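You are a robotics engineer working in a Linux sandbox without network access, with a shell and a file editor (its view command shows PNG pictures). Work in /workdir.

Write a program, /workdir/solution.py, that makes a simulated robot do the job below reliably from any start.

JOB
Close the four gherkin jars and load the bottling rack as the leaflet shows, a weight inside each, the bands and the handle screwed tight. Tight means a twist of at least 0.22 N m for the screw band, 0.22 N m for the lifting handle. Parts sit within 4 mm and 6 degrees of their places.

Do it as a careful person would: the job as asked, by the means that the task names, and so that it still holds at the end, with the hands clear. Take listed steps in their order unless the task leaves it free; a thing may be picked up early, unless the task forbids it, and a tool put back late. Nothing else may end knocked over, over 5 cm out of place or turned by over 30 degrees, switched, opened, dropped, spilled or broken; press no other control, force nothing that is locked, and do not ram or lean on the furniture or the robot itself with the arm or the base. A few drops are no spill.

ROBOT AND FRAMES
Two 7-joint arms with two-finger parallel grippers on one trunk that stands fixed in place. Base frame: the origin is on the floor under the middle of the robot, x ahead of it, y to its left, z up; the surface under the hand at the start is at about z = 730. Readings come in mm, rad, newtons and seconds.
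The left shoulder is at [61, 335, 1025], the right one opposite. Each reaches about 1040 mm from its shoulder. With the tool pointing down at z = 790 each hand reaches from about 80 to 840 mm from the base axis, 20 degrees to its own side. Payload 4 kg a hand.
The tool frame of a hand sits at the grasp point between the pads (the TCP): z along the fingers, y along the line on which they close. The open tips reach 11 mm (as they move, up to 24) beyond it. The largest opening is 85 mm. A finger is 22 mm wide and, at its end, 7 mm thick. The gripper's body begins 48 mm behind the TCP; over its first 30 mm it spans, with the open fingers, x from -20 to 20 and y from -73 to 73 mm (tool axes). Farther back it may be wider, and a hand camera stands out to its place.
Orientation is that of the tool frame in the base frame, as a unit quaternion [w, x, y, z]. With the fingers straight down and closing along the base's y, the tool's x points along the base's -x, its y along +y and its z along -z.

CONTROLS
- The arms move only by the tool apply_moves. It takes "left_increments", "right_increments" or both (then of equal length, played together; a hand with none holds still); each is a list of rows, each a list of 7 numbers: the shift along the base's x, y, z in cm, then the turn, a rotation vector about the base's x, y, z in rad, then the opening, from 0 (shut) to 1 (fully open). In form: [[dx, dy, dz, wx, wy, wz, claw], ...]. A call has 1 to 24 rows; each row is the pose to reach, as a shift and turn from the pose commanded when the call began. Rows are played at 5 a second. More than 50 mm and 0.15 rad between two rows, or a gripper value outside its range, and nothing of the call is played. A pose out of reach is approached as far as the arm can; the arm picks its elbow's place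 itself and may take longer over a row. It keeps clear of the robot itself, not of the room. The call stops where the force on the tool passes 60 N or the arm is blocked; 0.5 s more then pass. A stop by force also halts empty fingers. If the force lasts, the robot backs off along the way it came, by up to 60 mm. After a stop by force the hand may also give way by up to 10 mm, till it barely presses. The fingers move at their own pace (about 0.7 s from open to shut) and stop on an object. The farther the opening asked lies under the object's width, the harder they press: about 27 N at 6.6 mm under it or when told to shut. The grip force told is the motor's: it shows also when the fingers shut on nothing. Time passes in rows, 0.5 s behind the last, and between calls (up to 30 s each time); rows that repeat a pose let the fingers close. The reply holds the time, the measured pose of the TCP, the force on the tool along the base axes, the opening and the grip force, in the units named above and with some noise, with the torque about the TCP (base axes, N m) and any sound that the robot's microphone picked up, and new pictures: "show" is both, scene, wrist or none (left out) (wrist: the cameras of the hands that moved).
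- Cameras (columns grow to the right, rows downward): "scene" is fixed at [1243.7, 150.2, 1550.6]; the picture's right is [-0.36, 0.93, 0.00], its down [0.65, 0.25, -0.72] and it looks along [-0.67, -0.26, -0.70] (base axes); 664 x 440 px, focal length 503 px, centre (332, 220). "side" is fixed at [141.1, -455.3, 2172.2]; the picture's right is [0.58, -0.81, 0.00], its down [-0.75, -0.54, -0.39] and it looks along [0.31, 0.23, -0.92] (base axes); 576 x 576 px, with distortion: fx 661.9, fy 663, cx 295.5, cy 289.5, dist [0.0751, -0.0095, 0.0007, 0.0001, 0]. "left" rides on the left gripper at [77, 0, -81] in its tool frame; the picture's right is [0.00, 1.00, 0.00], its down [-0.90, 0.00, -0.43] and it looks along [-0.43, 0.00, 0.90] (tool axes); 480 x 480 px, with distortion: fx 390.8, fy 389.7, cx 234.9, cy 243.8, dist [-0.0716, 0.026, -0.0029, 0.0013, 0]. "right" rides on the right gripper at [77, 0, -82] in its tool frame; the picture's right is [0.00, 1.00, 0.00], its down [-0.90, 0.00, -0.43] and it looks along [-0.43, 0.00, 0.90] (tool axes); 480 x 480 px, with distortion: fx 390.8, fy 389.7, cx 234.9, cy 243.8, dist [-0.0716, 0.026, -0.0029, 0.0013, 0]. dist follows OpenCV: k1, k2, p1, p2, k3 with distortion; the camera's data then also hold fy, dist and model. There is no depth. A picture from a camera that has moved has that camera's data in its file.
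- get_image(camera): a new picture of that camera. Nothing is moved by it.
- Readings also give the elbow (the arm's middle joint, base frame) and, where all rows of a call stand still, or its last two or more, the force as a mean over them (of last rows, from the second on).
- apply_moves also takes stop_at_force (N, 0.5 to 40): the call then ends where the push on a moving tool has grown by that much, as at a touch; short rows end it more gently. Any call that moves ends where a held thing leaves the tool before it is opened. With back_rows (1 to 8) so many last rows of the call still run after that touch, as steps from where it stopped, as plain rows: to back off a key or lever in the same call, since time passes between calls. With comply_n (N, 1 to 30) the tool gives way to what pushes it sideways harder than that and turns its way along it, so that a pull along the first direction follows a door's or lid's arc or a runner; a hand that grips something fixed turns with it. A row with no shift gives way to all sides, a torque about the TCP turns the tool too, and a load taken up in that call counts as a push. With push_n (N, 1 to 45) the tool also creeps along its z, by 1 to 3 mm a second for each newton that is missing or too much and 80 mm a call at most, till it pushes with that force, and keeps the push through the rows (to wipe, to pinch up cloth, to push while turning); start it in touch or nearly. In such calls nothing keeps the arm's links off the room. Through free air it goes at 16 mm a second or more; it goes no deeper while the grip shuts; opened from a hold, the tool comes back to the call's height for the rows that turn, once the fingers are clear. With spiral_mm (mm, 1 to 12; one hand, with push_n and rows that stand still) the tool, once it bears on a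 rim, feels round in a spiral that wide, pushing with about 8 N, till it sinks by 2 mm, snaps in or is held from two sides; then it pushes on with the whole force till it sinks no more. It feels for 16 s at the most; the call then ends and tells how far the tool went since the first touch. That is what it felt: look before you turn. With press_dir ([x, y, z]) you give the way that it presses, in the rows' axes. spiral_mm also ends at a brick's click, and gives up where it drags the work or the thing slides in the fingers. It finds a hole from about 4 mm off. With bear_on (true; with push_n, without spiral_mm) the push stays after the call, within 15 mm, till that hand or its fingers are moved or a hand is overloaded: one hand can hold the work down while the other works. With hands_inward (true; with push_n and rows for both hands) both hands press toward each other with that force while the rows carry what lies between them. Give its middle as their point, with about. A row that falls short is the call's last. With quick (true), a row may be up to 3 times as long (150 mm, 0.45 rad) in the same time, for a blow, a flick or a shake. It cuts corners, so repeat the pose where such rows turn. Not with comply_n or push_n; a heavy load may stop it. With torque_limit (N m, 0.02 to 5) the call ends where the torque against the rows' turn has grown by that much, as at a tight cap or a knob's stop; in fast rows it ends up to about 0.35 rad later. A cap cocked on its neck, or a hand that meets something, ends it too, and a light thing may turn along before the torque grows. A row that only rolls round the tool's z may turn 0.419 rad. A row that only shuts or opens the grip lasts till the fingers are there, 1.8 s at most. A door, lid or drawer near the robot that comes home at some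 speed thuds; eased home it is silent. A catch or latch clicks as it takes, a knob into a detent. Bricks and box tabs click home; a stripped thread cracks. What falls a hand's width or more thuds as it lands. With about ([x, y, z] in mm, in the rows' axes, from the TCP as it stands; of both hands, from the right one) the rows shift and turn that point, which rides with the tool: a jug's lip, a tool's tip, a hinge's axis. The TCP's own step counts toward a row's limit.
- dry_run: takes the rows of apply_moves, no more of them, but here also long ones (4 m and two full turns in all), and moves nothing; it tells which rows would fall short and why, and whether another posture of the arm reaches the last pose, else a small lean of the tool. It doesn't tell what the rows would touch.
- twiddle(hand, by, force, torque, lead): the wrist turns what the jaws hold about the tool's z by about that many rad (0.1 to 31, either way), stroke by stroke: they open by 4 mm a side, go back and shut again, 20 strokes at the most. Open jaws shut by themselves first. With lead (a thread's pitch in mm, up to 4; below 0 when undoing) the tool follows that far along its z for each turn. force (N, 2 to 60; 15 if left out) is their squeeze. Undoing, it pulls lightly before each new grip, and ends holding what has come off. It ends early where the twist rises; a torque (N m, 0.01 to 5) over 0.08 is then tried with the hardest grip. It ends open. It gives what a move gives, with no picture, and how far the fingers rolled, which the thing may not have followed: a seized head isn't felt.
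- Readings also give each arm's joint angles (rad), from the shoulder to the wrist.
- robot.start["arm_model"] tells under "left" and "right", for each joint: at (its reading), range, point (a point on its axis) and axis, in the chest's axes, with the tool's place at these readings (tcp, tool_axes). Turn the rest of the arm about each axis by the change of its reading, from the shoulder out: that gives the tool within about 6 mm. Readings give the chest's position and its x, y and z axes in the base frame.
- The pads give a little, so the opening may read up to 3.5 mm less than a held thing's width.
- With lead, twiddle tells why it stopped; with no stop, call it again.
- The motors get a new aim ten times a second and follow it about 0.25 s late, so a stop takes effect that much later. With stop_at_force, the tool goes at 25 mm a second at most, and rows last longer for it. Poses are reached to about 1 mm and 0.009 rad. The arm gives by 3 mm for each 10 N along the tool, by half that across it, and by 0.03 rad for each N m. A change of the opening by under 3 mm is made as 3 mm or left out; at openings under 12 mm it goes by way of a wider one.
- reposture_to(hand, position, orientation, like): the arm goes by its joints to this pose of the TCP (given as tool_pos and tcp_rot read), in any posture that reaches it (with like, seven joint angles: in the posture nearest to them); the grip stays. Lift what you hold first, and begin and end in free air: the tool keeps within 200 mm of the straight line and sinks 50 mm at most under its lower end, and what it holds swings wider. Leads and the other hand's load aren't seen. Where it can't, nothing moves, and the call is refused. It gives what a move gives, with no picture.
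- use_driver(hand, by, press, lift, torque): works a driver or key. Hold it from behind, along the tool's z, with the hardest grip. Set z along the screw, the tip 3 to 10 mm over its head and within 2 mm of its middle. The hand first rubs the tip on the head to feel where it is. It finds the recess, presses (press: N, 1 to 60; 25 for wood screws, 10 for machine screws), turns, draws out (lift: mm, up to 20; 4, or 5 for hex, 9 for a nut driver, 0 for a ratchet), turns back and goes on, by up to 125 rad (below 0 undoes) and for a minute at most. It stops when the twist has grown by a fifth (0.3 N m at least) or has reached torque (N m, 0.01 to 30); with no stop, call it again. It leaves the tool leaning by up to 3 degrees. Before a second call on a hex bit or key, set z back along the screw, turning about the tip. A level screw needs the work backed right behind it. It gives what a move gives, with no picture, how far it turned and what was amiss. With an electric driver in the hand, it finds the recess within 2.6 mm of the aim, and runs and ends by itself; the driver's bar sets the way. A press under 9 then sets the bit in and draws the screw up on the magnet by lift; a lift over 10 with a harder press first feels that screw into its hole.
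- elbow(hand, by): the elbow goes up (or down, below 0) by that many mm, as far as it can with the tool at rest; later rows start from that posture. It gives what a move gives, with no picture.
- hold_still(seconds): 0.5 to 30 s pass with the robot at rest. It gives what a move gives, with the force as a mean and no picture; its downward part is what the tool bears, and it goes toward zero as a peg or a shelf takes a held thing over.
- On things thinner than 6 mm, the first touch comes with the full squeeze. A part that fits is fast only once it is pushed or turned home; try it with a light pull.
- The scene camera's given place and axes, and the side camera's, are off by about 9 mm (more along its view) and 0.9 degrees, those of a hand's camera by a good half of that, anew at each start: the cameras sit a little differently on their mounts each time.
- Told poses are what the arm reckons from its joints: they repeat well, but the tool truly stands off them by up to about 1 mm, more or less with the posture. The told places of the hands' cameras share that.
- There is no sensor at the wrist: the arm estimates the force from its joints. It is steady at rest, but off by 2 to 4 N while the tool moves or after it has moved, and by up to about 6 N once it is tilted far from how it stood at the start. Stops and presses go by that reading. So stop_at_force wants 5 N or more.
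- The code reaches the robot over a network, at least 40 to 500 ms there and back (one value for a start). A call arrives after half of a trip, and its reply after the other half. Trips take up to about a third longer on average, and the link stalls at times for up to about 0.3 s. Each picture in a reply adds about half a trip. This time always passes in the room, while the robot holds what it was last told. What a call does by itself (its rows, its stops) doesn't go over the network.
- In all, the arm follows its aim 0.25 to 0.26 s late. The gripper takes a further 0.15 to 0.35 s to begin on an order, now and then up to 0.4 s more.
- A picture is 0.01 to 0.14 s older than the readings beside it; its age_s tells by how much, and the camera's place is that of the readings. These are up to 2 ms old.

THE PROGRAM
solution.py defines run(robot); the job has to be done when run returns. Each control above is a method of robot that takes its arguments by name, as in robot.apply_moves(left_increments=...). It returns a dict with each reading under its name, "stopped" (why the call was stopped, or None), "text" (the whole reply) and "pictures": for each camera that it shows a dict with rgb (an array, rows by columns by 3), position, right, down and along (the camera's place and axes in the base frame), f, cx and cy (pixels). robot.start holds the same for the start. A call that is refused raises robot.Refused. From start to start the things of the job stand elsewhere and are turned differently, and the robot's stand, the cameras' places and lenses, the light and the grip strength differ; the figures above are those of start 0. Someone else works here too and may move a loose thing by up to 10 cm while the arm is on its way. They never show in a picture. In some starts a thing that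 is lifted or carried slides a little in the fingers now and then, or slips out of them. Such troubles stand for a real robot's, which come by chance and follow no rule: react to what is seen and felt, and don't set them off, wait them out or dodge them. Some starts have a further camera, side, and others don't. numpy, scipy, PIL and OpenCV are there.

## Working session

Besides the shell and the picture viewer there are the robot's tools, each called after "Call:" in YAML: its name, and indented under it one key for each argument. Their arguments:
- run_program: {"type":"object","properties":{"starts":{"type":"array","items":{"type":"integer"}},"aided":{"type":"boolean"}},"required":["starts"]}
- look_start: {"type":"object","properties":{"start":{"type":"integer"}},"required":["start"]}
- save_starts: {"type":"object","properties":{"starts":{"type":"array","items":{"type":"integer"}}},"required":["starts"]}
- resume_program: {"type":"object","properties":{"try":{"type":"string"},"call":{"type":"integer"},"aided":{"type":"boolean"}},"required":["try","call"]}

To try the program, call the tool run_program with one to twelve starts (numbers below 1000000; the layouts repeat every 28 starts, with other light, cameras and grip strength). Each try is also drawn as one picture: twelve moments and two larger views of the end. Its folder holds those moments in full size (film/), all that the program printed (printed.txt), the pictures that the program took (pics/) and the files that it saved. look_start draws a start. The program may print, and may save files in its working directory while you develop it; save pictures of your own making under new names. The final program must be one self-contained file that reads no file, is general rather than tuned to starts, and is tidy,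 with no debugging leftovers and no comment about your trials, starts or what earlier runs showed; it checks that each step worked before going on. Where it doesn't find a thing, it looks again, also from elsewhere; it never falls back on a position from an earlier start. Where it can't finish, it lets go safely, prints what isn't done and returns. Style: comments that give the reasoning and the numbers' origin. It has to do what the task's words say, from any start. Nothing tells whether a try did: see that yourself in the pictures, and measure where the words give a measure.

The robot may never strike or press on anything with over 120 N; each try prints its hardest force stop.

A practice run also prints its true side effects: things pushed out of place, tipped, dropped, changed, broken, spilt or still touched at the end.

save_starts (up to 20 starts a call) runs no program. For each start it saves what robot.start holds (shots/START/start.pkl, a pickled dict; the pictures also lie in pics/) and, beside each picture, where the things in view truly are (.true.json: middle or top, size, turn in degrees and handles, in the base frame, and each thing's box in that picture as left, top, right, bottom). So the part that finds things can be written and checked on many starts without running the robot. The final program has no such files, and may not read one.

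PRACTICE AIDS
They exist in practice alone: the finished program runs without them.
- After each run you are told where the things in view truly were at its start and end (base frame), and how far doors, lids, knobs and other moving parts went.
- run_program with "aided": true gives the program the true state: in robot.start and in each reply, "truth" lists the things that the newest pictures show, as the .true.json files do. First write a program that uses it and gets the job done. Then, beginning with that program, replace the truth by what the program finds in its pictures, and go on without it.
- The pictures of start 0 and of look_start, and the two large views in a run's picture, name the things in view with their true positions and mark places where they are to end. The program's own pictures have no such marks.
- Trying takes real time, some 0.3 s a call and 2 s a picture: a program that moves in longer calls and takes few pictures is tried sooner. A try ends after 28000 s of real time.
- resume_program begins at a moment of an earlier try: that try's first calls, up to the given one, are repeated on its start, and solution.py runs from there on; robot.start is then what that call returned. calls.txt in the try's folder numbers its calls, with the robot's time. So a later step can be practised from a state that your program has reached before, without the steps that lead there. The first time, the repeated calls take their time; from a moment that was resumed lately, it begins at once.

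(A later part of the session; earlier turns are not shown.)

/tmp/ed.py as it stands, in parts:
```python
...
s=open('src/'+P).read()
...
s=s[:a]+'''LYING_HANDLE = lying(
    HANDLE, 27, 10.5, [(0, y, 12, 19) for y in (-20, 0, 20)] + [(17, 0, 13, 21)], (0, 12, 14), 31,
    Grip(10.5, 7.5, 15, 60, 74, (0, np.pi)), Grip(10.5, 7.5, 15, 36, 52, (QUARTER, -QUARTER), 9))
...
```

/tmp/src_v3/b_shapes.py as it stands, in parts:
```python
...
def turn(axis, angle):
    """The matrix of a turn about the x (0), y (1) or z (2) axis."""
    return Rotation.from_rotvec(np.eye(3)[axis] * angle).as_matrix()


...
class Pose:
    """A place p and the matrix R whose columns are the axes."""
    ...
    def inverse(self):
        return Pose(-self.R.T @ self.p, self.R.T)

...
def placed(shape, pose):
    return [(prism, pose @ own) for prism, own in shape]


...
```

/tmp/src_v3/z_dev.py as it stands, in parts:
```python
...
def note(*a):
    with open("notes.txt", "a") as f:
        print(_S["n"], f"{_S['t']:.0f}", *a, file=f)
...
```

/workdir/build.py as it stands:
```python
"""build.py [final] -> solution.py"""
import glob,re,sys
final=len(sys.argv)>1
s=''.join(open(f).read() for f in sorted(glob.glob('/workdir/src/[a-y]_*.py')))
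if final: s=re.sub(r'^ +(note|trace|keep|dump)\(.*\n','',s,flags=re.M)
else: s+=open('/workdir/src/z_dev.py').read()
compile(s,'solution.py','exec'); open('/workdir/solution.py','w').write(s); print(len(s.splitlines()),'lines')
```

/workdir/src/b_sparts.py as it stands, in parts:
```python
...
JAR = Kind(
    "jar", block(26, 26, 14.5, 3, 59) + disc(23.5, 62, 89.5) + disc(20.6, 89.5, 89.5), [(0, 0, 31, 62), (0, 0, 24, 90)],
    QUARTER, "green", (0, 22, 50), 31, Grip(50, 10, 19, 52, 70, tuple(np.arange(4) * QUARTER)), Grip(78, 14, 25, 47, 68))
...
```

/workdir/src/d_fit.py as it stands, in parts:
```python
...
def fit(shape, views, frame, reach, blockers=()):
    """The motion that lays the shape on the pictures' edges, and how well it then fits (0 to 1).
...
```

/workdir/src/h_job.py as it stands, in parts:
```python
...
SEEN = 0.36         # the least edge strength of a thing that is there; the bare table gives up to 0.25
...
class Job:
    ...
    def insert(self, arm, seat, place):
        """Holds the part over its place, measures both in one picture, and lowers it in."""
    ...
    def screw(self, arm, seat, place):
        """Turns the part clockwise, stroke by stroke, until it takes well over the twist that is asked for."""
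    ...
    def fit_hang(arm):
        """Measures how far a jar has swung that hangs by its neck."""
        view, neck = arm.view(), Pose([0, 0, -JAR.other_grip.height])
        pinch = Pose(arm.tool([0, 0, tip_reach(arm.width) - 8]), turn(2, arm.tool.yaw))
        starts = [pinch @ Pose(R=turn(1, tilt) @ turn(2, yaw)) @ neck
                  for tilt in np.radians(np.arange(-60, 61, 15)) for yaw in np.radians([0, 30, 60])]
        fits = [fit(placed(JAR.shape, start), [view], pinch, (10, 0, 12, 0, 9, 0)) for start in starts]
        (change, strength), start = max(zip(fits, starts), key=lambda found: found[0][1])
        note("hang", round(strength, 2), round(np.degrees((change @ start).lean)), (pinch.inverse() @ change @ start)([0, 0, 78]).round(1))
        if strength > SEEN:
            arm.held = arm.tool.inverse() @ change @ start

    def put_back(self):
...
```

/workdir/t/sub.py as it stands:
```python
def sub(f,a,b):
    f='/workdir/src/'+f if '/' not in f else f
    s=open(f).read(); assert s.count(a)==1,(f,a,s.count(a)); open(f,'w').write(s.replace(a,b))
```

View /tmp/g.png

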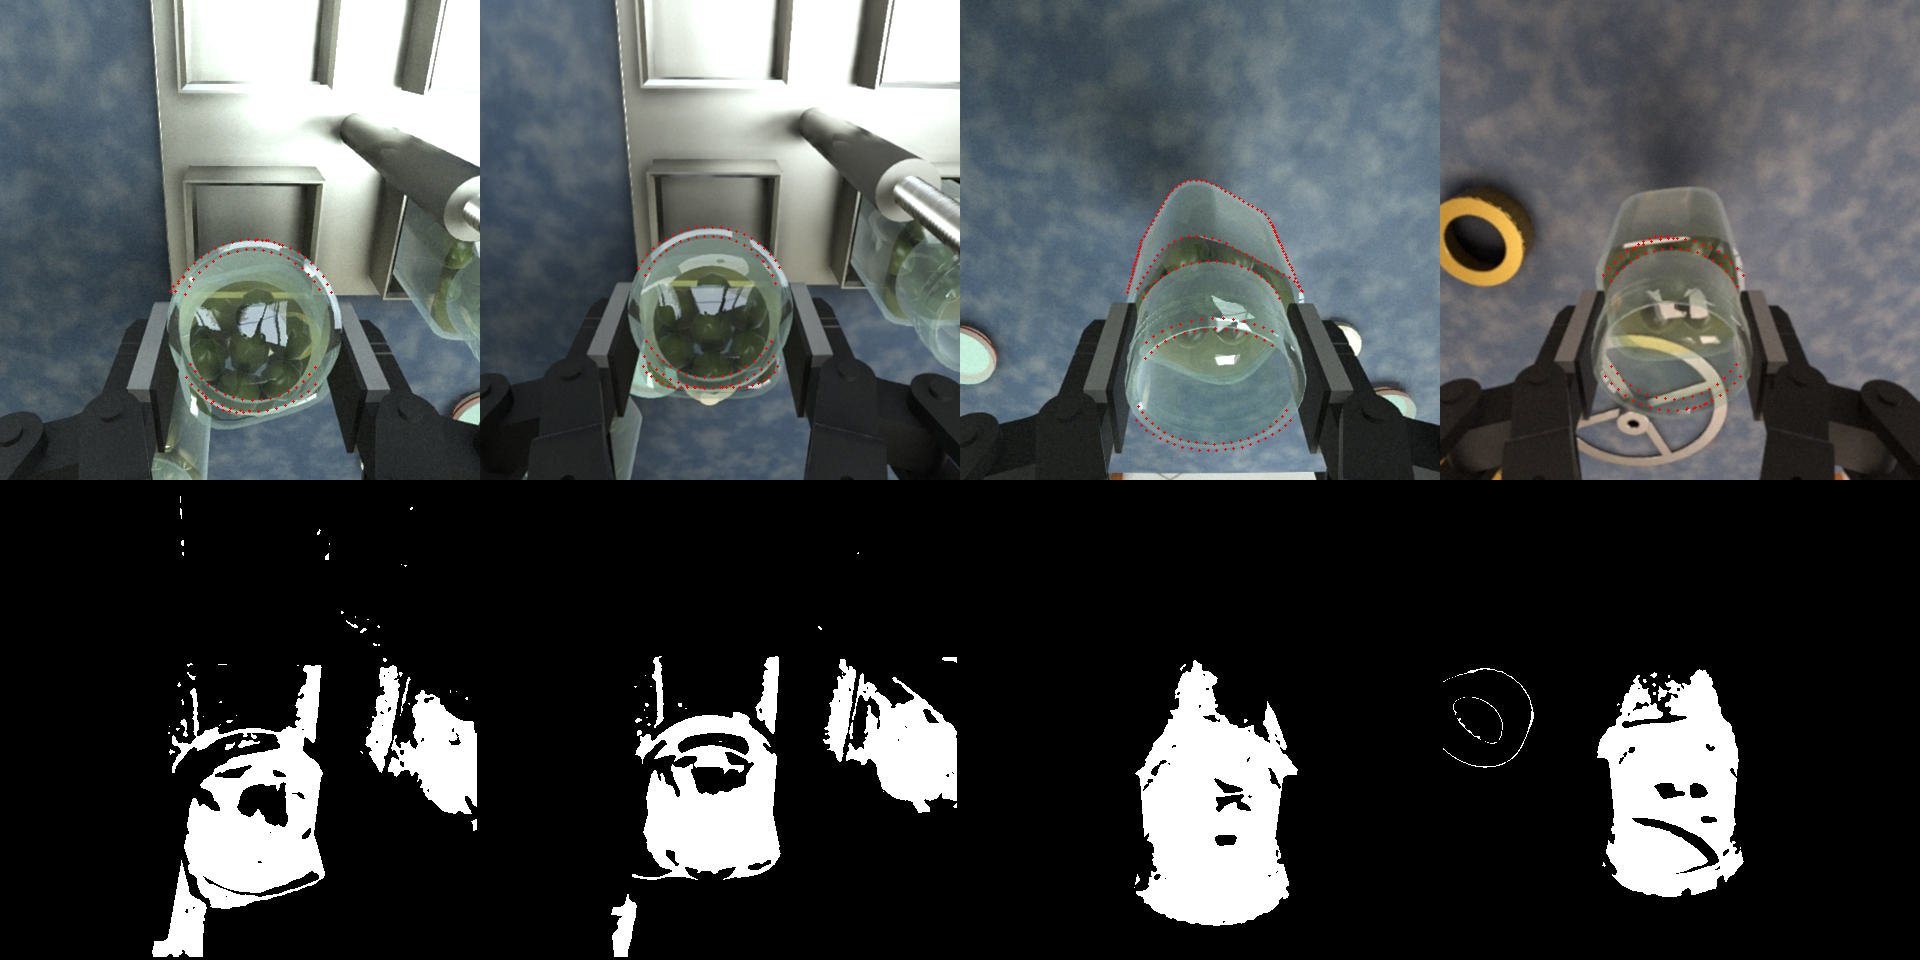

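```bash
cd /workdir && cat t/sub.py && python3 - <<'E'
import sys; sys.path.insert(0,'t')
from sub import sub
sub('src/h_job.py','''        starts = [pinch @ Pose(R=turn(1, tilt) @ turn(2, yaw)) @ neck
                  for tilt in np.radians(np.arange(-60, 61, 15)) for yaw in np.radians([0, 30, 60])]
        fits = [fit(placed(JAR.shape, start), [view], pinch, (10, 0, 12, 0, 9, 0)) for start in starts]
        (change, strength), start = max(zip(fits, starts), key=lambda found: found[0][1])
        note("hang", round(strength, 2), round(np.degrees((change @ start).lean)), (pinch.inverse() @ change @ start)([0, 0, 78]).round(1))
        if strength > SEEN:
            arm.held = arm.tool.inverse() @ change @ start
''','''        best = SEEN
        for tilt, yaw in itertools.product(range(-60, 61, 15), (0, 30, 60)):
            start = pinch @ Pose(R=turn(1, np.radians(tilt)) @ turn(2, np.radians(yaw))) @ neck
            change, strength = fit(placed(JAR.shape, start), [view], pinch, (10, 0, 12, 0, 9, 0))
            # Seen from its mouth, a jar shows few of its faint edges, so a swing has to fit plainly better.
            strength -= 0.09 * (abs(tilt) > 15)
            if strength > best:
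                best, arm.held = strength, arm.tool.inverse() @ change @ start
        note("hang", round(best, 2), round(np.degrees((arm.tool @ arm.held).lean)), (pinch.inverse() @ arm.tool @ arm.held)([0, 0, 78]).round(1))
''')
E
cat t/fake.py; cat src/f_plan.py
```

```text
def sub(f,a,b):
    f='/workdir/src/'+f if '/' not in f else f
    s=open(f).read(); assert s.count(a)==1,(f,a,s.count(a)); open(f,'w').write(s.replace(a,b))
from lab import *
import time,traceback
class Fake:
    class Refused(Exception): pass
    def __init__(s,k):
        s.start=pickle.load(open(f'/workdir/shots/{k}/start.pkl','rb')); s.st=dict(s.start); s.st['pictures']={}; s.rows=0; s.calls=0; s.w=0
    def elbow(s,**k): return dict(s.st)
    def apply_moves(s,show=None,**kw):
        side='left' if 'left_increments' in kw else 'right'; rows=np.array(kw[side+'_increments']); s.rows+=len(rows); s.calls+=1
        d=np.diff(np.vstack([np.zeros(7),rows]),axis=0)
        assert len(rows)<=24 and np.linalg.norm(d[:,:3],axis=1).max()<=5.0,rows
        Rs=Rotation.from_rotvec(np.vstack([np.zeros(3),rows[:,3:6]])); assert (Rs[1:]*Rs[:-1].inv()).magnitude().max()<=0.15,rows
        r=rows[-1]; w,x,y,z=s.st[side+'_tcp_rot']
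        q=(Rotation.from_rotvec(r[3:6])*Rotation.from_quat([x,y,z,w])).as_quat()
        s.st[side+'_tcp_rot']=[q[3],*q[:3]]; s.st[side+'_tool_pos']=np.array(s.st[side+'_tool_pos'])+10*r[:3]
        s.st[side+'_grip_width']=r[6]*85 or s.w
        return dict(s.st,stopped=None,text='')
ns['settle']=lambda *a,**k:1; ns['fit']=lambda *a,**k:(Pose(),1)
class FV:
    def lightness(s,p): return 1
    def share(s,c,p): return 1
    def sort_colours(s,c): pass
ns['search']=lambda *a:(None,0)
for _s in SEATS: object.__setattr__(_s,'press',0)
Arm.view=lambda s:FV()
def test(k,verbose=False,tweak=None):
    rb=Fake(k%28); job=Job(rb); log=[]
    d=pickle.load(open(f'/workdir/scenes/{k}.pkl','rb')); sc=job.scene
    def survey():
        if sc.rack is None:
            for a in job.arms: job.hand_over_to(a); job.park(a)
            mk=lambda e:Thing(ns[e[0]],Pose(e[1],e[2]))
            sc.rack=mk(d['assembly'][0]); sc.loose=[mk(e) for e in d['loose']]; sc.room=d['room'].astype(float); sc.walls=d['walls']
            if tweak: tweak(sc)
        job.stale=False
    job.survey=survey; job.screw=lambda *a:None
    take=job.take
    def mytake(g):
        rb.w=g.grip.width; log.append(f"{g.thing.kind.name[0] if g.thing.kind is not RACK else 'RACK'}{g.arm.side[0].upper()}{np.degrees(g.lean):.0f}"); return take(g)
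    job.take=mytake
    sd=job.set_down
    def mysd(*a): log[-1]+='*'; sd(*a)
    job.set_down=mysd
    ns['note']=(lambda *a:print(*a)) if verbose else (lambda *a:None)
    t0=time.time(); p0=d['assembly'][0][1]
    try: job.work(); left=sc.open_seats()
    except Exception: traceback.print_exc(); left='err'
    print(k,'LEFT' if left else 'ok',f'{time.time()-t0:.0f}s rows',rb.rows,'calls',rb.calls,p0[:2].round(),sc.rack.pose.p[:2].round(),' '.join(l for l in log if '*' in l or 'RACK' in l),flush=True)
    return job
if __name__=='__main__':
    for k in sys.argv[1:]: test(int(k))


# ---------------------------------------------------------------- keeping clear
# Obstacles are upright cylinders on the table, in rows of x, y, radius and top.

def box_points(spans, gap=14.0):
    return np.array(list(itertools.product(*(np.linspace(a, b, int((b - a) // gap) + 2) for a, b in spans))))


def cylinder_points(x, y, radius, heights):
    angles = np.linspace(0, 2 * np.pi, int(radius / 2) + 6, endpoint=False)
    return np.array([[x + radius * np.cos(a), y + radius * np.sin(a), z] for a in angles for z in heights])


# The palm, the camera, the box opposite it, the module behind both, the gripper's body and the wrist.
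HAND = np.vstack([box_points(spans) for spans in (((-20, 20), (-44, 44), (-47, -46)),
                                                  ((65, 101), (-14, 14), (-113, -80)),
                                                  ((-54, -28), (-22, 22), (-120, -80)),
                                                  ((40, 84), (-45, 45), (-160, -138)))]
                 + [cylinder_points(0, 0, 38, range(-150, -50, 23)), cylinder_points(0, 0, 50, range(-350, -150, 38))])


def hand_points(opening, width=None):
    """Points on the hand, in the tool's frame, with the fingers open and also shut to a width."""
    finger = np.vstack([box_points(box) for gap in {opening, width or opening} for box in finger_boxes(gap)])
    return np.vstack([HAND, finger, finger * (1, -1, 1)])


def load_points(kind, held):
    return held(np.vstack([cylinder_points(x, y, radius, (0, top / 2, top)) for x, y, radius, top in kind.bulk]
                          + [np.zeros((1, 3))]))


def gaps(points, obstacles, within):
    """For each point and each obstacle near them: the level gap, and the point's height over its top."""
    spread = obstacles[:, 2:3] + within
    near = obstacles[((points[:, :2].min(0) - spread < obstacles[:, :2])
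                      & (obstacles[:, :2] < points[:, :2].max(0) + spread)).all(1)]
    return (np.hypot(points[:, :1] - near[:, 0], points[:, 1:2] - near[:, 1]) - near[:, 2],
            points[:, 2:] - near[:, 3])


def around(foot, obstacles):
    """The obstacles without those that a part at this foot sits on or in."""
    return obstacles[np.linalg.norm(obstacles[:, :2] - foot[:2], axis=1) > 5]


def clearance(aim, points, obstacles, ample=14.0):
    """How far the points stay from the obstacles at this aim, and so on the way straight down to it."""
    return np.maximum(*gaps(tool_pose(aim)(points), obstacles, ample)).min(initial=ample)


def passing_height(aim, points, obstacles, floor, margin=18.0):
    """The tool's least height at which the points stay over the floor and the margin off the obstacles."""
    points = tool_pose(aim)(points)
    level, over = gaps(points, obstacles, margin)
    return aim[2] + max(floor - points[:, 2].min(), margin - over[level < margin].min(initial=np.inf))


def cheapest_track(cells, costs, start, end):
    """The way over a grid of cells with the least sum of cost times length, rounded off at its corners."""
    numbers = np.arange(costs.size).reshape(costs.shape)
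    pairs = ((numbers[1:], numbers[:-1]), (numbers[:, 1:], numbers[:, :-1]),
             (numbers[1:, 1:], numbers[:-1, :-1]), (numbers[1:, :-1], numbers[:-1, 1:]))
    here, there = (np.concatenate([side.ravel() for side in sides]) for sides in zip(*pairs))
    cells, costs = cells.reshape(-1, 2), costs.ravel()
    weights = (costs[here] + costs[there]) * np.linalg.norm(cells[here] - cells[there], axis=1)
    first, last = (np.argmin(np.linalg.norm(cells - aim[:2], axis=1)) for aim in (start, end))
    _, onward = dijkstra(sparse.csr_matrix((weights, (here, there)), shape=(len(costs),) * 2),
                         directed=False, indices=last, return_predecessors=True)
    track = [first]
    while track[-1] != last:
        track.append(onward[track[-1]])
    return np.vstack([start[:2], ndimage.gaussian_filter1d(cells[track], 1.2, axis=0, mode="nearest")[1:-1], end[:2]])


def course(start, end, track, turning, leaning):
    """Aims along the track, of no height yet. The hand turns and leans between the given shares of the way."""
    along = np.r_[0, np.cumsum(np.linalg.norm(np.diff(track, axis=0), axis=1) + 1e-6)]
    shares = np.linspace(0, 1, int(along[-1] // 30 + np.abs(end - start)[3:].max() // 0.5) + 2)
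    corners = np.c_[np.transpose([np.interp(shares * along[-1], along, values) for values in track.T]), 0 * shares,
                    np.interp(shares, turning, (start[3], end[3])), np.interp(shares, leaning, (start[4], end[4]))]
    return through([corners[0], *corners])


def lay_path(arm, start, end, path, points, obstacles, floor):
    """Lifts a course over the obstacles, no higher than need be; None if that can't be done."""
    walls = np.isinf(obstacles[:, 3])
    least = min(4, *(clearance(aim, points, obstacles[walls]) for aim in (start, end)))
    if any(clearance(aim, points, obstacles[walls]) < least - 0.1 for aim in path):
        return None
    # The arm lags and cuts corners, so each height holds for a row before and after as well.
    heights = ndimage.maximum_filter1d([passing_height(aim, points, obstacles[~walls], floor) for aim in path], 3)
    heights[[0, -1]] = np.maximum(heights[[0, -1]], (start[2], end[2]))
    order = np.arange(len(path))
    path[:, 2] = (heights - 32 * np.abs(order - order[:, None])).max(1)
    return through([start, *path, end]) if all(arm.reaches(aim, slack=14) for aim in path[2:]) else None


# ---------------------------------------------------------------- taking and setting down

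@dataclass(eq=False)
class Grasp:
    arm: Arm
    thing: Thing
    grip: Grip
    yaw: float
    lean: float
    merit: float = 0.0

    @property
    def aim(self):
        """Puts the pads' lowest corner the grip's depth under the pinched line, and that line amid the pads."""
        sin, cos = np.sin(self.lean), np.cos(self.lean)
        inset = min(11, self.grip.depth / (2 * sin + 1e-9))
        pinch = [inset - 11, 0, tip_reach(self.grip.width) - (self.grip.depth - inset * sin) / cos]
        aim = np.array([0, 0, 0, self.yaw, self.lean])
        aim[:3] = self.thing.pose([self.grip.ahead, 0, self.grip.height]) - tool_pose(aim)(pinch)
        return aim

    @property
    def look(self):
        """Straight above the aim, with the fingertips 45 mm over the thing: there it fills the picture's middle."""
        return raised(self.aim, self.thing.kind.height - self.grip.tips + 45)

    @property
    def held(self):
        return tool_pose(self.aim).inverse() @ self.thing.pose


def aim_to_hold(held, foot, yaw):
    """The aim, with this turn, that holds a thing upright with its foot at that point."""
    up = held.R[:, 2]
    aim = np.array([0, 0, 0, yaw, np.arctan2(up[0], -up[2])])
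    aim[:3] = foot - tool_pose(aim)(held.p)
    return aim
```

```bash
cd /workdir && python3 - <<'E'
import sys; sys.path.insert(0,'t')
from sub import sub
sub('t/fake.py',"job.survey=survey; job.screw=lambda *a:None","""job.survey=survey; screw=job.screw
    def myscrew(arm,seat,place):
        need=2*np.pi*(seat.lowest-seat.final)/seat.lead+1
        rb.tw=lambda:0.7*(sc.turned>need)
        try: screw(arm,seat,place)
        finally: rb.tw=lambda:0
    job.screw=myscrew""")
sub('t/fake.py',"        return dict(s.st,stopped=None,text='')","        s.st[side+'_torque']=[0,0,s.tw()]\n        return dict(s.st,stopped=None,text='')")
sub('t/fake.py',"s.calls=0; s.w=0","s.calls=0; s.w=0; s.tw=lambda:0")
E
export PYTHONPATH=$PYTHONPATH:/workdir; nproc; (python3 t/fake.py 1 2 3 7 12 14 & python3 t/fake.py 17 23 25 6 9 13; wait)
```

```text
2
1 ok 2s rows 3124 calls 373 [800. -82.] [570.   0.] jR0* hR0* jL0* RACKR24 RACKR12 RACKR12 RACKR0 jL24* wL35* hR0* hR50*
17 ok 2s rows 3194 calls 373 [819.  33.] [600.   0.] wL0* wR0* hR0* bL0* RACKL24 RACKL12 RACKL12 jL12* lL12* hR0* hL50*
23 ok 2s rows 3103 calls 374 [714.  -8.] [570.   0.] wR0* wR0* lL0* RACKL12 RACKL0 jL12* jL12* lL12* bL35* hR0* hR50*
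2 ok 2s rows 3047 calls 358 [660.  -1.] [560. -10.] bR0* RACKR12 RACKR0 wL35* lL35* bR24* hR0* hR50*
3 ok 2s rows 3154 calls 371 [ 670. -115.] [550. -30.] lR0* lR0* jL0* RACKR0 RACKR0 jR24* jL35* wL12* hR0* hR50*
25 ok 2s rows 3064 calls 359 [ 596. -165.] [ 490. -100.] wR0* RACKR0 RACKR0 jL12* jL12* jR24* bR45* hL12* hL50*
6 ok 1s rows 2886 calls 335 [630.   1.] [570.   0.] RACKR0 jL12* wL12* wL12* bL24* hR50*
7 ok 2s rows 2937 calls 346 [772.  89.] [550.  20.] jL0* wL0* RACKL12 RACKL12 RACKL0 jL24* lL12* hR50*
9 ok 2s rows 3001 calls 350 [612. -13.] [570.   0.] jR0* jL0* RACKL0 jL12* jR24* lL12* hR0* hR50*
12 ok 2s rows 2965 calls 347 [ 661. -102.] [530. -50.] bR0* RACKR0 RACKR0 jL24* wR24* lR12* lL12* hR50*
13 ok 2s rows 3038 calls 345 [ 553. -123.] [520. -60.] lL0* RACKL0 jL24* wL24* wL24* hR0* hR50*
14 ok 2s rows 3000 calls 360 [ 704. -103.] [580.   0.] lL0* lL0* lL0* RACKR0 RACKR0 RACKR0 jL24* jL45* bR12* hR50*
```

```bash
cd /workdir && python3 build.py && rm -rf /tmp/src_v4 && cp -r src /tmp/src_v4
```

```text
1753 lines
```

Call:
run_program:
  starts: [103,104,106,108,35,102]

```text
start 103: the program ran to its end; ended at 951 s after 380 calls; force stops 0; side effects: none; picture: runs/024_start103/film.png
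truly, at the start (base frame, mm): bottling rack middle [630.0, -37.0, 799.0], turned 85.0 degrees; square gherkin jar middle [542.0, 137.0, 775.0], turned 28.0 degrees; pickle weight middle [505.0, 240.0, 740.0], turned -62.0 degrees; glass lid middle [704.0, 132.0, 736.0], turned -106.0 degrees; square gherkin jar middle [647.0, 224.0, 775.0], turned -135.0 degrees; pickle weight middle [492.0, 430.0, 740.0], turned -109.0 degrees; glass lid middle [434.0, 284.0, 736.0], turned -99.0 degrees; square gherkin jar middle [773.0, 289.0, 775.0], turned -1.0 degrees; pickle weight middle [824.0, 70.0, 740.0], turned 3.0 degrees; glass lid middle [881.0, 205.0, 736.0], turned 167.0 degrees; square gherkin jar middle [882.0, 309.0, 775.0], turned -121.0 degrees; pickle weight middle [729.0, 383.0, 740.0], turned 179.0 degrees; glass lid middle [635.0, 360.0, 736.0], turned -125.0 degrees; hold-down ring middle [532.0, -518.0, 739.0], turned 148.0 degrees; screw band middle [625.0, -281.0, 741.0], turned -19.0 degrees; screw band middle [788.0, -95.0, 741.0], turned 73.0 degrees
truly, at the end (base frame, mm): bottling rack middle [579.0, 0.0, 799.0], turned 80.0 degrees; square gherkin jar middle [540.0, 55.0, 782.0], turned 81.0 degrees; pickle weight middle [633.0, 40.0, 809.0], turned -167.0 degrees; glass lid middle [617.0, -54.0, 827.0], turned -28.0 degrees; square gherkin jar middle [633.0, 39.0, 782.0], turned 171.0 degrees; pickle weight middle [539.0, 55.0, 809.0], turned -154.0 degrees; glass lid middle [540.0, 55.0, 827.0], turned -117.0 degrees; square gherkin jar middle [617.0, -55.0, 782.0], turned 81.0 degrees; pickle weight middle [523.0, -38.0, 809.0], turned 18.0 degrees; glass lid middle [524.0, -39.0, 827.0], turned -176.0 degrees; square gherkin jar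 middle [524.0, -38.0, 782.0], turned -99.0 degrees; pickle weight middle [616.0, -54.0, 809.0], turned -117.0 degrees; glass lid middle [633.0, 39.0, 827.0], turned 123.0 degrees; hold-down ring middle [579.0, 1.0, 845.0], turned 170.0 degrees; screw band middle [617.0, -55.0, 824.0], turned 159.0 degrees; screw band middle [540.0, 55.0, 824.0], turned -147.0 degrees
The rack is loaded, with the bands and the handle tight.

start 104: the program ran to its end; ended at 1073 s after 346 calls; force stops 0; side effects: none; picture: runs/024_start104/film.png
truly, at the start (base frame, mm): bottling rack middle [567.0, -29.0, 799.0], turned -91.0 degrees; square gherkin jar middle [807.0, 277.0, 775.0], turned -36.0 degrees; pickle weight middle [381.0, 381.0, 740.0], turned -112.0 degrees; glass lid middle [414.0, -10.0, 736.0], turned -21.0 degrees; square gherkin jar middle [753.0, 130.0, 775.0], turned 25.0 degrees; pickle weight middle [412.0, 130.0, 740.0], turned -139.0 degrees; glass lid middle [418.0, -144.0, 736.0], turned -2.0 degrees; square gherkin jar middle [541.0, 432.0, 775.0], turned 20.0 degrees; pickle weight middle [560.0, 334.0, 740.0], turned 148.0 degrees; glass lid middle [547.0, 192.0, 736.0], turned 168.0 degrees; square gherkin jar middle [642.0, 263.0, 775.0], turned -87.0 degrees; pickle weight middle [373.0, 303.0, 740.0], turned -85.0 degrees; glass lid middle [474.0, 248.0, 736.0], turned -101.0 degrees; hold-down ring middle [459.0, -365.0, 739.0], turned -88.0 degrees; screw band middle [739.0, -75.0, 741.0], turned -43.0 degrees; screw band middle [621.0, -210.0, 741.0], turned 140.0 degrees
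truly, at the end (base frame, mm): bottling rack middle [567.0, -29.0, 799.0], turned -91.0 degrees; square gherkin jar middle [520.0, -76.0, 782.0], turned -1.0 degrees; pickle weight middle [522.0, 18.0, 809.0], turned -158.0 degrees; glass lid middle [521.0, 17.0, 827.0], turned -82.0 degrees; square gherkin jar middle [614.0, -77.0, 782.0], turned 0.0 degrees; pickle weight middle [519.0, -77.0, 809.0], turned -83.0 degrees; glass lid middle [519.0, -77.0, 827.0], turned 27.0 degrees; square gherkin jar middle [521.0, 18.0, 782.0], turned 0.0 degrees; pickle weight middle [614.0, 18.0, 809.0], turned 42.0 degrees; glass lid middle [613.0, -78.0, 827.0], turned -104.0 degrees; square gherkin jar middle [614.0, 17.0, 782.0], turned 179.0 degrees; pickle weight middle [614.0, -76.0, 809.0], turned -80.0 degrees; glass lid middle [615.0, 17.0, 827.0], turned 165.0 degrees; hold-down ring middle [568.0, -29.0, 845.0], turned -91.0 degrees; screw band middle [521.0, 18.0, 824.0], turned 79.0 degrees; screw band middle [614.0, -77.0, 824.0], turned -52.0 degrees
The rack is loaded, with the bands and the handle tight.

start 106: the program ran to its end; ended at 1031 s after 396 calls; force stops 0; side effects: none; picture: runs/024_start106/film.png
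truly, at the start (base frame, mm): bottling rack middle [610.0, -50.0, 799.0], turned -90.0 degrees; square gherkin jar middle [466.0, 53.0, 775.0], turned -153.0 degrees; pickle weight middle [550.0, 156.0, 740.0], turned 38.0 degrees; glass lid middle [419.0, -80.0, 736.0], turned -161.0 degrees; square gherkin jar middle [788.0, 353.0, 775.0], turned 161.0 degrees; pickle weight middle [391.0, 88.0, 740.0], turned 72.0 degrees; glass lid middle [443.0, 168.0, 736.0], turned 90.0 degrees; square gherkin jar middle [413.0, 296.0, 775.0], turned -24.0 degrees; pickle weight middle [575.0, 90.0, 740.0], turned 174.0 degrees; glass lid middle [758.0, 479.0, 736.0], turned 80.0 degrees; square gherkin jar middle [607.0, 299.0, 775.0], turned 147.0 degrees; pickle weight middle [872.0, 83.0, 740.0], turned -108.0 degrees; glass lid middle [500.0, 461.0, 736.0], turned 78.0 degrees; hold-down ring middle [477.0, -331.0, 739.0], turned 103.0 degrees; screw band middle [717.0, -240.0, 741.0], turned 157.0 degrees; screw band middle [687.0, -341.0, 741.0], turned 21.0 degrees
truly, at the end (base frame, mm): bottling rack middle [550.0, -29.0, 799.0], turned -91.0 degrees; square gherkin jar middle [596.0, -76.0, 782.0], turned -180.0 degrees; pickle weight middle [505.0, -76.0, 809.0], turned 75.0 degrees; glass lid middle [504.0, -76.0, 827.0], turned -131.0 degrees; square gherkin jar middle [503.0, -77.0, 782.0], turned -180.0 degrees; pickle weight middle [506.0, 18.0, 809.0], turned 67.0 degrees; glass lid middle [505.0, 18.0, 827.0], turned 82.0 degrees; square gherkin jar middle [504.0, 18.0, 782.0], turned 0.0 degrees; pickle weight middle [599.0, 18.0, 809.0], turned 88.0 degrees; glass lid middle [597.0, -77.0, 827.0], turned 138.0 degrees; square gherkin jar middle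 [597.0, 17.0, 782.0], turned 90.0 degrees; pickle weight middle [597.0, -77.0, 809.0], turned -5.0 degrees; glass lid middle [598.0, 18.0, 827.0], turned -41.0 degrees; hold-down ring middle [551.0, -29.0, 845.0], turned 90.0 degrees; screw band middle [504.0, 18.0, 824.0], turned -125.0 degrees; screw band middle [597.0, 17.0, 824.0], turned -126.0 degrees
Setback: the weight has slipped
The rack is loaded, with the bands and the handle tight.

start 108: the program ran to its end; ended at 904 s after 328 calls; force stops 0; side effects: none; picture: runs/024_start108/film.png
truly, at the start (base frame, mm): bottling rack middle [588.0, -8.0, 799.0], turned -11.0 degrees; square gherkin jar middle [751.0, 162.0, 775.0], turned 10.0 degrees; pickle weight middle [537.0, 433.0, 740.0], turned -124.0 degrees; glass lid middle [667.0, 158.0, 736.0], turned -143.0 degrees; square gherkin jar middle [548.0, 539.0, 775.0], turned -42.0 degrees; pickle weight middle [623.0, 285.0, 740.0], turned -128.0 degrees; glass lid middle [549.0, 208.0, 736.0], turned 4.0 degrees; square gherkin jar middle [612.0, 442.0, 775.0], turned 84.0 degrees; pickle weight middle [502.0, 331.0, 740.0], turned -98.0 degrees; glass lid middle [425.0, 181.0, 736.0], turned -111.0 degrees; square gherkin jar middle [790.0, 257.0, 775.0], turned -127.0 degrees; pickle weight middle [749.0, 409.0, 740.0], turned -160.0 degrees; glass lid middle [394.0, 341.0, 736.0], turned -161.0 degrees; hold-down ring middle [494.0, -384.0, 739.0], turned -173.0 degrees; screw band middle [473.0, -233.0, 741.0], turned -109.0 degrees; screw band middle [569.0, -194.0, 741.0], turned -70.0 degrees
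truly, at the end (base frame, mm): bottling rack middle [588.0, -8.0, 799.0], turned -11.0 degrees; square gherkin jar middle [625.0, -63.0, 782.0], turned 79.0 degrees; pickle weight middle [643.0, 30.0, 809.0], turned 101.0 degrees; glass lid middle [625.0, -62.0, 827.0], turned -56.0 degrees; square gherkin jar middle [551.0, 47.0, 782.0], turned -100.0 degrees; pickle weight middle [534.0, -46.0, 809.0], turned -125.0 degrees; glass lid middle [643.0, 28.0, 827.0], turned -98.0 degrees; square gherkin jar middle [643.0, 28.0, 782.0], turned -11.0 degrees; pickle weight middle [550.0, 47.0, 809.0], turned -130.0 degrees; glass lid middle [533.0, -45.0, 827.0], turned -83.0 degrees; square gherkin jar middle [533.0, -45.0, 782.0], turned -102.0 degrees; pickle weight middle [624.0, -61.0, 809.0], turned -82.0 degrees; glass lid middle [551.0, 47.0, 827.0], turned 170.0 degrees; hold-down ring middle [588.0, -8.0, 845.0], turned 169.0 degrees; screw band middle [533.0, -45.0, 824.0], turned 125.0 degrees; screw band middle [625.0, -63.0, 824.0], turned 89.0 degrees
The rack is loaded, with the bands and the handle tight.

start 35: the program ran to its end; ended at 956 s after 350 calls; force stops 0; side effects: none; picture: runs/024_start35/film.png
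truly, at the start (base frame, mm): bottling rack middle [773.0, 89.0, 799.0], turned 11.0 degrees; square gherkin jar middle [648.0, 267.0, 775.0], turned -165.0 degrees; pickle weight middle [628.0, 36.0, 740.0], turned 18.0 degrees; glass lid middle [388.0, -219.0, 736.0], turned 83.0 degrees; square gherkin jar middle [488.0, 55.0, 775.0], turned -63.0 degrees; pickle weight middle [479.0, 244.0, 740.0], turned 32.0 degrees; glass lid middle [425.0, 477.0, 736.0], turned 146.0 degrees; square gherkin jar middle [847.0, 269.0, 775.0], turned 164.0 degrees; pickle weight middle [678.0, 455.0, 740.0], turned -165.0 degrees; glass lid middle [496.0, 321.0, 736.0], turned 51.0 degrees; square gherkin jar middle [582.0, 533.0, 775.0], turned -141.0 degrees; pickle weight middle [484.0, 137.0, 740.0], turned 172.0 degrees; glass lid middle [781.0, 411.0, 736.0], turned -90.0 degrees; hold-down ring middle [482.0, -361.0, 739.0], turned -179.0 degrees; screw band middle [559.0, -196.0, 741.0], turned -179.0 degrees; screw band middle [663.0, -101.0, 741.0], turned -49.0 degrees
truly, at the end (base frame, mm): bottling rack middle [552.0, 20.0, 799.0], turned 11.0 degrees; square gherkin jar middle [607.0, -18.0, 782.0], turned -169.0 degrees; pickle weight middle [513.0, -37.0, 809.0], turned 86.0 degrees; glass lid middle [513.0, -37.0, 827.0], turned 170.0 degrees; square gherkin jar middle [497.0, 57.0, 782.0], turned -79.0 degrees; pickle weight middle [497.0, 59.0, 809.0], turned 13.0 degrees; glass lid middle [497.0, 58.0, 827.0], turned 89.0 degrees; square gherkin jar middle [514.0, -36.0, 782.0], turned -169.0 degrees; pickle weight middle [589.0, 74.0, 809.0], turned 98.0 degrees; glass lid middle [590.0, 74.0, 827.0], turned -43.0 degrees; square gherkin jar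 middle [590.0, 75.0, 782.0], turned 101.0 degrees; pickle weight middle [607.0, -19.0, 809.0], turned 114.0 degrees; glass lid middle [607.0, -18.0, 827.0], turned -73.0 degrees; hold-down ring middle [551.0, 20.0, 845.0], turned -170.0 degrees; screw band middle [514.0, -36.0, 824.0], turned 13.0 degrees; screw band middle [590.0, 75.0, 824.0], turned 154.0 degrees
The rack is loaded, with the bands and the handle tight.

start 102: the program ran to its end; ended at 1105 s after 422 calls; force stops 0; side effects: none; picture: runs/024_start102/film.png
truly, at the start (base frame, mm): bottling rack middle [609.0, 28.0, 799.0], turned -87.0 degrees; square gherkin jar middle [624.0, 559.0, 775.0], turned 27.0 degrees; pickle weight middle [807.0, 43.0, 740.0], turned 79.0 degrees; glass lid middle [450.0, 297.0, 736.0], turned 129.0 degrees; square gherkin jar middle [594.0, 295.0, 775.0], turned -154.0 degrees; pickle weight middle [582.0, 424.0, 740.0], turned 1.0 degrees; glass lid middle [444.0, 90.0, 736.0], turned 163.0 degrees; square gherkin jar middle [738.0, 392.0, 775.0], turned 2.0 degrees; pickle weight middle [685.0, 211.0, 740.0], turned 9.0 degrees; glass lid middle [512.0, 380.0, 736.0], turned -107.0 degrees; square gherkin jar middle [785.0, 294.0, 775.0], turned 50.0 degrees; pickle weight middle [503.0, 522.0, 740.0], turned 20.0 degrees; glass lid middle [512.0, 181.0, 736.0], turned 177.0 degrees; hold-down ring middle [474.0, -314.0, 739.0], turned -101.0 degrees; screw band middle [585.0, -178.0, 741.0], turned 2.0 degrees; screw band middle [449.0, -89.0, 741.0], turned 15.0 degrees
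truly, at the end (base frame, mm): bottling rack middle [531.0, 50.0, 799.0], turned -86.0 degrees; square gherkin jar middle [581.0, 5.0, 782.0], turned 4.0 degrees; pickle weight middle [486.0, -1.0, 809.0], turned 108.0 degrees; glass lid middle [576.0, 98.0, 827.0], turned 31.0 degrees; square gherkin jar middle [575.0, 99.0, 782.0], turned 94.0 degrees; pickle weight middle [482.0, 93.0, 809.0], turned -42.0 degrees; glass lid middle [481.0, 92.0, 827.0], turned 159.0 degrees; square gherkin jar middle [481.0, 93.0, 782.0], turned 4.0 degrees; pickle weight middle [582.0, 3.0, 809.0], turned 96.0 degrees; glass lid middle [487.0, 0.0, 827.0], turned -85.0 degrees; square gherkin jar middle [487.0, -1.0, 782.0], turned 93.0 degrees; pickle weight middle [575.0, 99.0, 809.0], turned -108.0 degrees; glass lid middle [582.0, 5.0, 827.0], turned 173.0 degrees; hold-down ring middle [531.0, 50.0, 845.0], turned -86.0 degrees; screw band middle [575.0, 99.0, 824.0], turned 150.0 degrees; screw band middle [487.0, -1.0, 824.0], turned -77.0 degrees
Setback: the jar has slipped
Setback: the ring has slipped
The rack is loaded, with the bands and the handle tight.
```

```bash
cd /workdir; grep -h -E "tight" runs/024_start*/notes.txt | cut -c1-150; grep -E "slip|HITCH|hang|swung|inspect" runs/024_start*/notes.txt | cut -c1-170; cat t/rep.py | head -40
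```

```text
213 577 tight [ 0.   -0.05 -0.01  0.05  0.41  0.84] 54.1
245 653 tight [ 0.   -0.07 -0.09 -0.11 -0.24  0.1   0.65] 54.4
278 734 tight [ 0.   -0.01 -0.02  0.46  0.79] 54.4
320 830 tight [ 0.    0.1  -0.03 -0.05  0.1   0.18  0.18  0.19  0.52  0.69] 53.0
406 1076 not tight [ 0.   -0.04 -0.01 -0.16 -0.1  -0.04 -0.02 -0.06 -0.08  0.01 -0.01] 59.8
417 1097 tight [0.   0.15 0.36 0.45 0.11 0.31 0.62] 59.8
181 485 not tight [ 0.   -0.05  0.02  0.22  0.36  0.33  0.29  0.31  0.18  0.23  0.3 ] 54.9
187 492 tight [0.   0.03 0.49 0.54] 53.1
225 573 not tight [0.   0.34 0.39 0.42 0.35 0.25 0.36 0.41 0.37 0.29 0.28] 54.3
231 579 tight [0.   0.38 0.56 0.62] 53.7
266 664 tight [ 0.   -0.   -0.02 -0.02  0.01  0.48  0.5 ] 54.3
308 753 not tight [ 0.    0.04  0.07 -0.03  0.04  0.48  0.4   0.35  0.39  0.34  0.33] 54.9
316 762 tight [0.   0.11 0.19 0.41 0.58 0.64] 53.7
375 942 tight [0.   0.38 0.59 0.48] 59.7
168 540 not tight [0.   0.1  0.13 0.22 0.34 0.17 0.23 0.28 0.25 0.22 0.19] 54.0
173 549 tight [0.   0.57 0.74] 54.0
202 634 tight [0.   0.07 0.09 0.71] 53.2
235 735 tight [0.   0.04 0.02 0.62] 53.5
272 840 tight [0.   0.05 0.04 0.17 0.62] 54.0
338 1063 tight [0.   0.08 0.5  0.74] 59.9
203 569 tight [ 0.    0.02 -0.05  0.04  0.43  0.45] 54.5
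238 648 not tight [0.   0.06 0.02 0.07 0.16 0.37 0.36 0.27 0.25 0.28 0.32] 54.8
244 655 tight [0.   0.18 0.43 0.66] 53.1
282 744 tight [ 0.    0.04 -0.05 -0.06 -0.01 -0.02  0.38  0.34  0.48  0.42] 54.8
324 834 not tight [ 0.   -0.06 -0.01  0.07  0.27  0.23  0.36  0.23  0.19  0.22  0.25] 54.5
330 841 tight [0.   0.31 0.53 0.63] 53.6
391 1023 tight [0.   0.25 0.39 0.53 0.49] 59.7
160 445 tight [ 0.   -0.12 -0.16  0.01  0.42  0.85] 54.1
190 520 tight [ 0.   -0.19  0.    0.08  0.64] 53.7
223 599 tight [ 0.   -0.2  -0.12  0.38  0.92] 53.0
251 673 tight [0.   0.01 0.48 0.5 ] 54.7
322 895 tight [0.   0.31 0.49 0.64] 59.8
193 537 tight [ 0.   -0.02  0.09  0.5   0.79] 54.3
221 611 tight [0.   0.01 0.61] 53.1
252 690 tight [0.   0.29 0.84] 54.3
281 765 tight [0.   0.16 0.59 0.79] 54.3
345 947 tight [0.   0.29 0.38 0.36 0.38 0.45 0.38 0.36 0.51 0.58] 60.0
runs/024_start102/notes.txt:59 166 slip jar 0.0 [551. 474. 784.]
runs/024_start102/notes.txt:59 166 HITCH the jar has slipped
runs/024_start102/notes.txt:327 848 slip ring 0.0 [ 551. -202.  759.]
runs/024_start102/notes.txt:327 848 HITCH the ring has slipped
runs/024_start106/notes.txt:115 330 slip weight 0.0 [682.  61. 755.]
runs/024_start106/notes.txt:115 330 HITCH the weight has slipped
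"""rep.py run... : short report"""
import sys,glob,re,numpy as np
for pat in sys.argv[1:]:
  for d in sorted(glob.glob(f'/workdir/runs/{pat}*'),key=lambda d:int(d.split('start')[1])):
    L=[l.rstrip() for l in open(d+'/notes.txt')]; W=[l.split() for l in L]
    mn={}
    for w in W:
        k=w[2]
        if k=='look': mn.setdefault('look',[]).append(float(w[5]))
        if k in('load','placed','down'): mn.setdefault(k,[]).append(float(w[4]))
        if k=='rack': mn.setdefault(k,[]).append(float(w[3]))
    print('==',d.split('/')[-1],{k:min(v) for k,v in mn.items()},'leans',sorted({int(w[w.index('lean')+1]) for w in W if w[2]=='look'}))
    for l,w in zip(L,W):
        k=w[2]; show=k in('HITCH','not','slip')
        if k=='insert': show=abs(float(w[-1]))>2
        if k=='load':
            v=[np.array(x.split(),float) for x in re.findall(r'\[(.*?)\]',l)]; show=np.abs(v[0]).max()>1.8 or float(w[w.index('slid')+1])>float(w[4])+.04
        if k in('look','down'): v=[np.array(x.split(),float) for x in re.findall(r'\[(.*?)\]',l)]; show=np.abs(v[-1]).max()>4
        if k=='rack': show=np.abs(np.array(re.findall(r'\[(.*?)\]',l)[0].split(),float)).max()>3.5
        if show: print('  ',re.sub(r' +',' ',l)[:150])
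```

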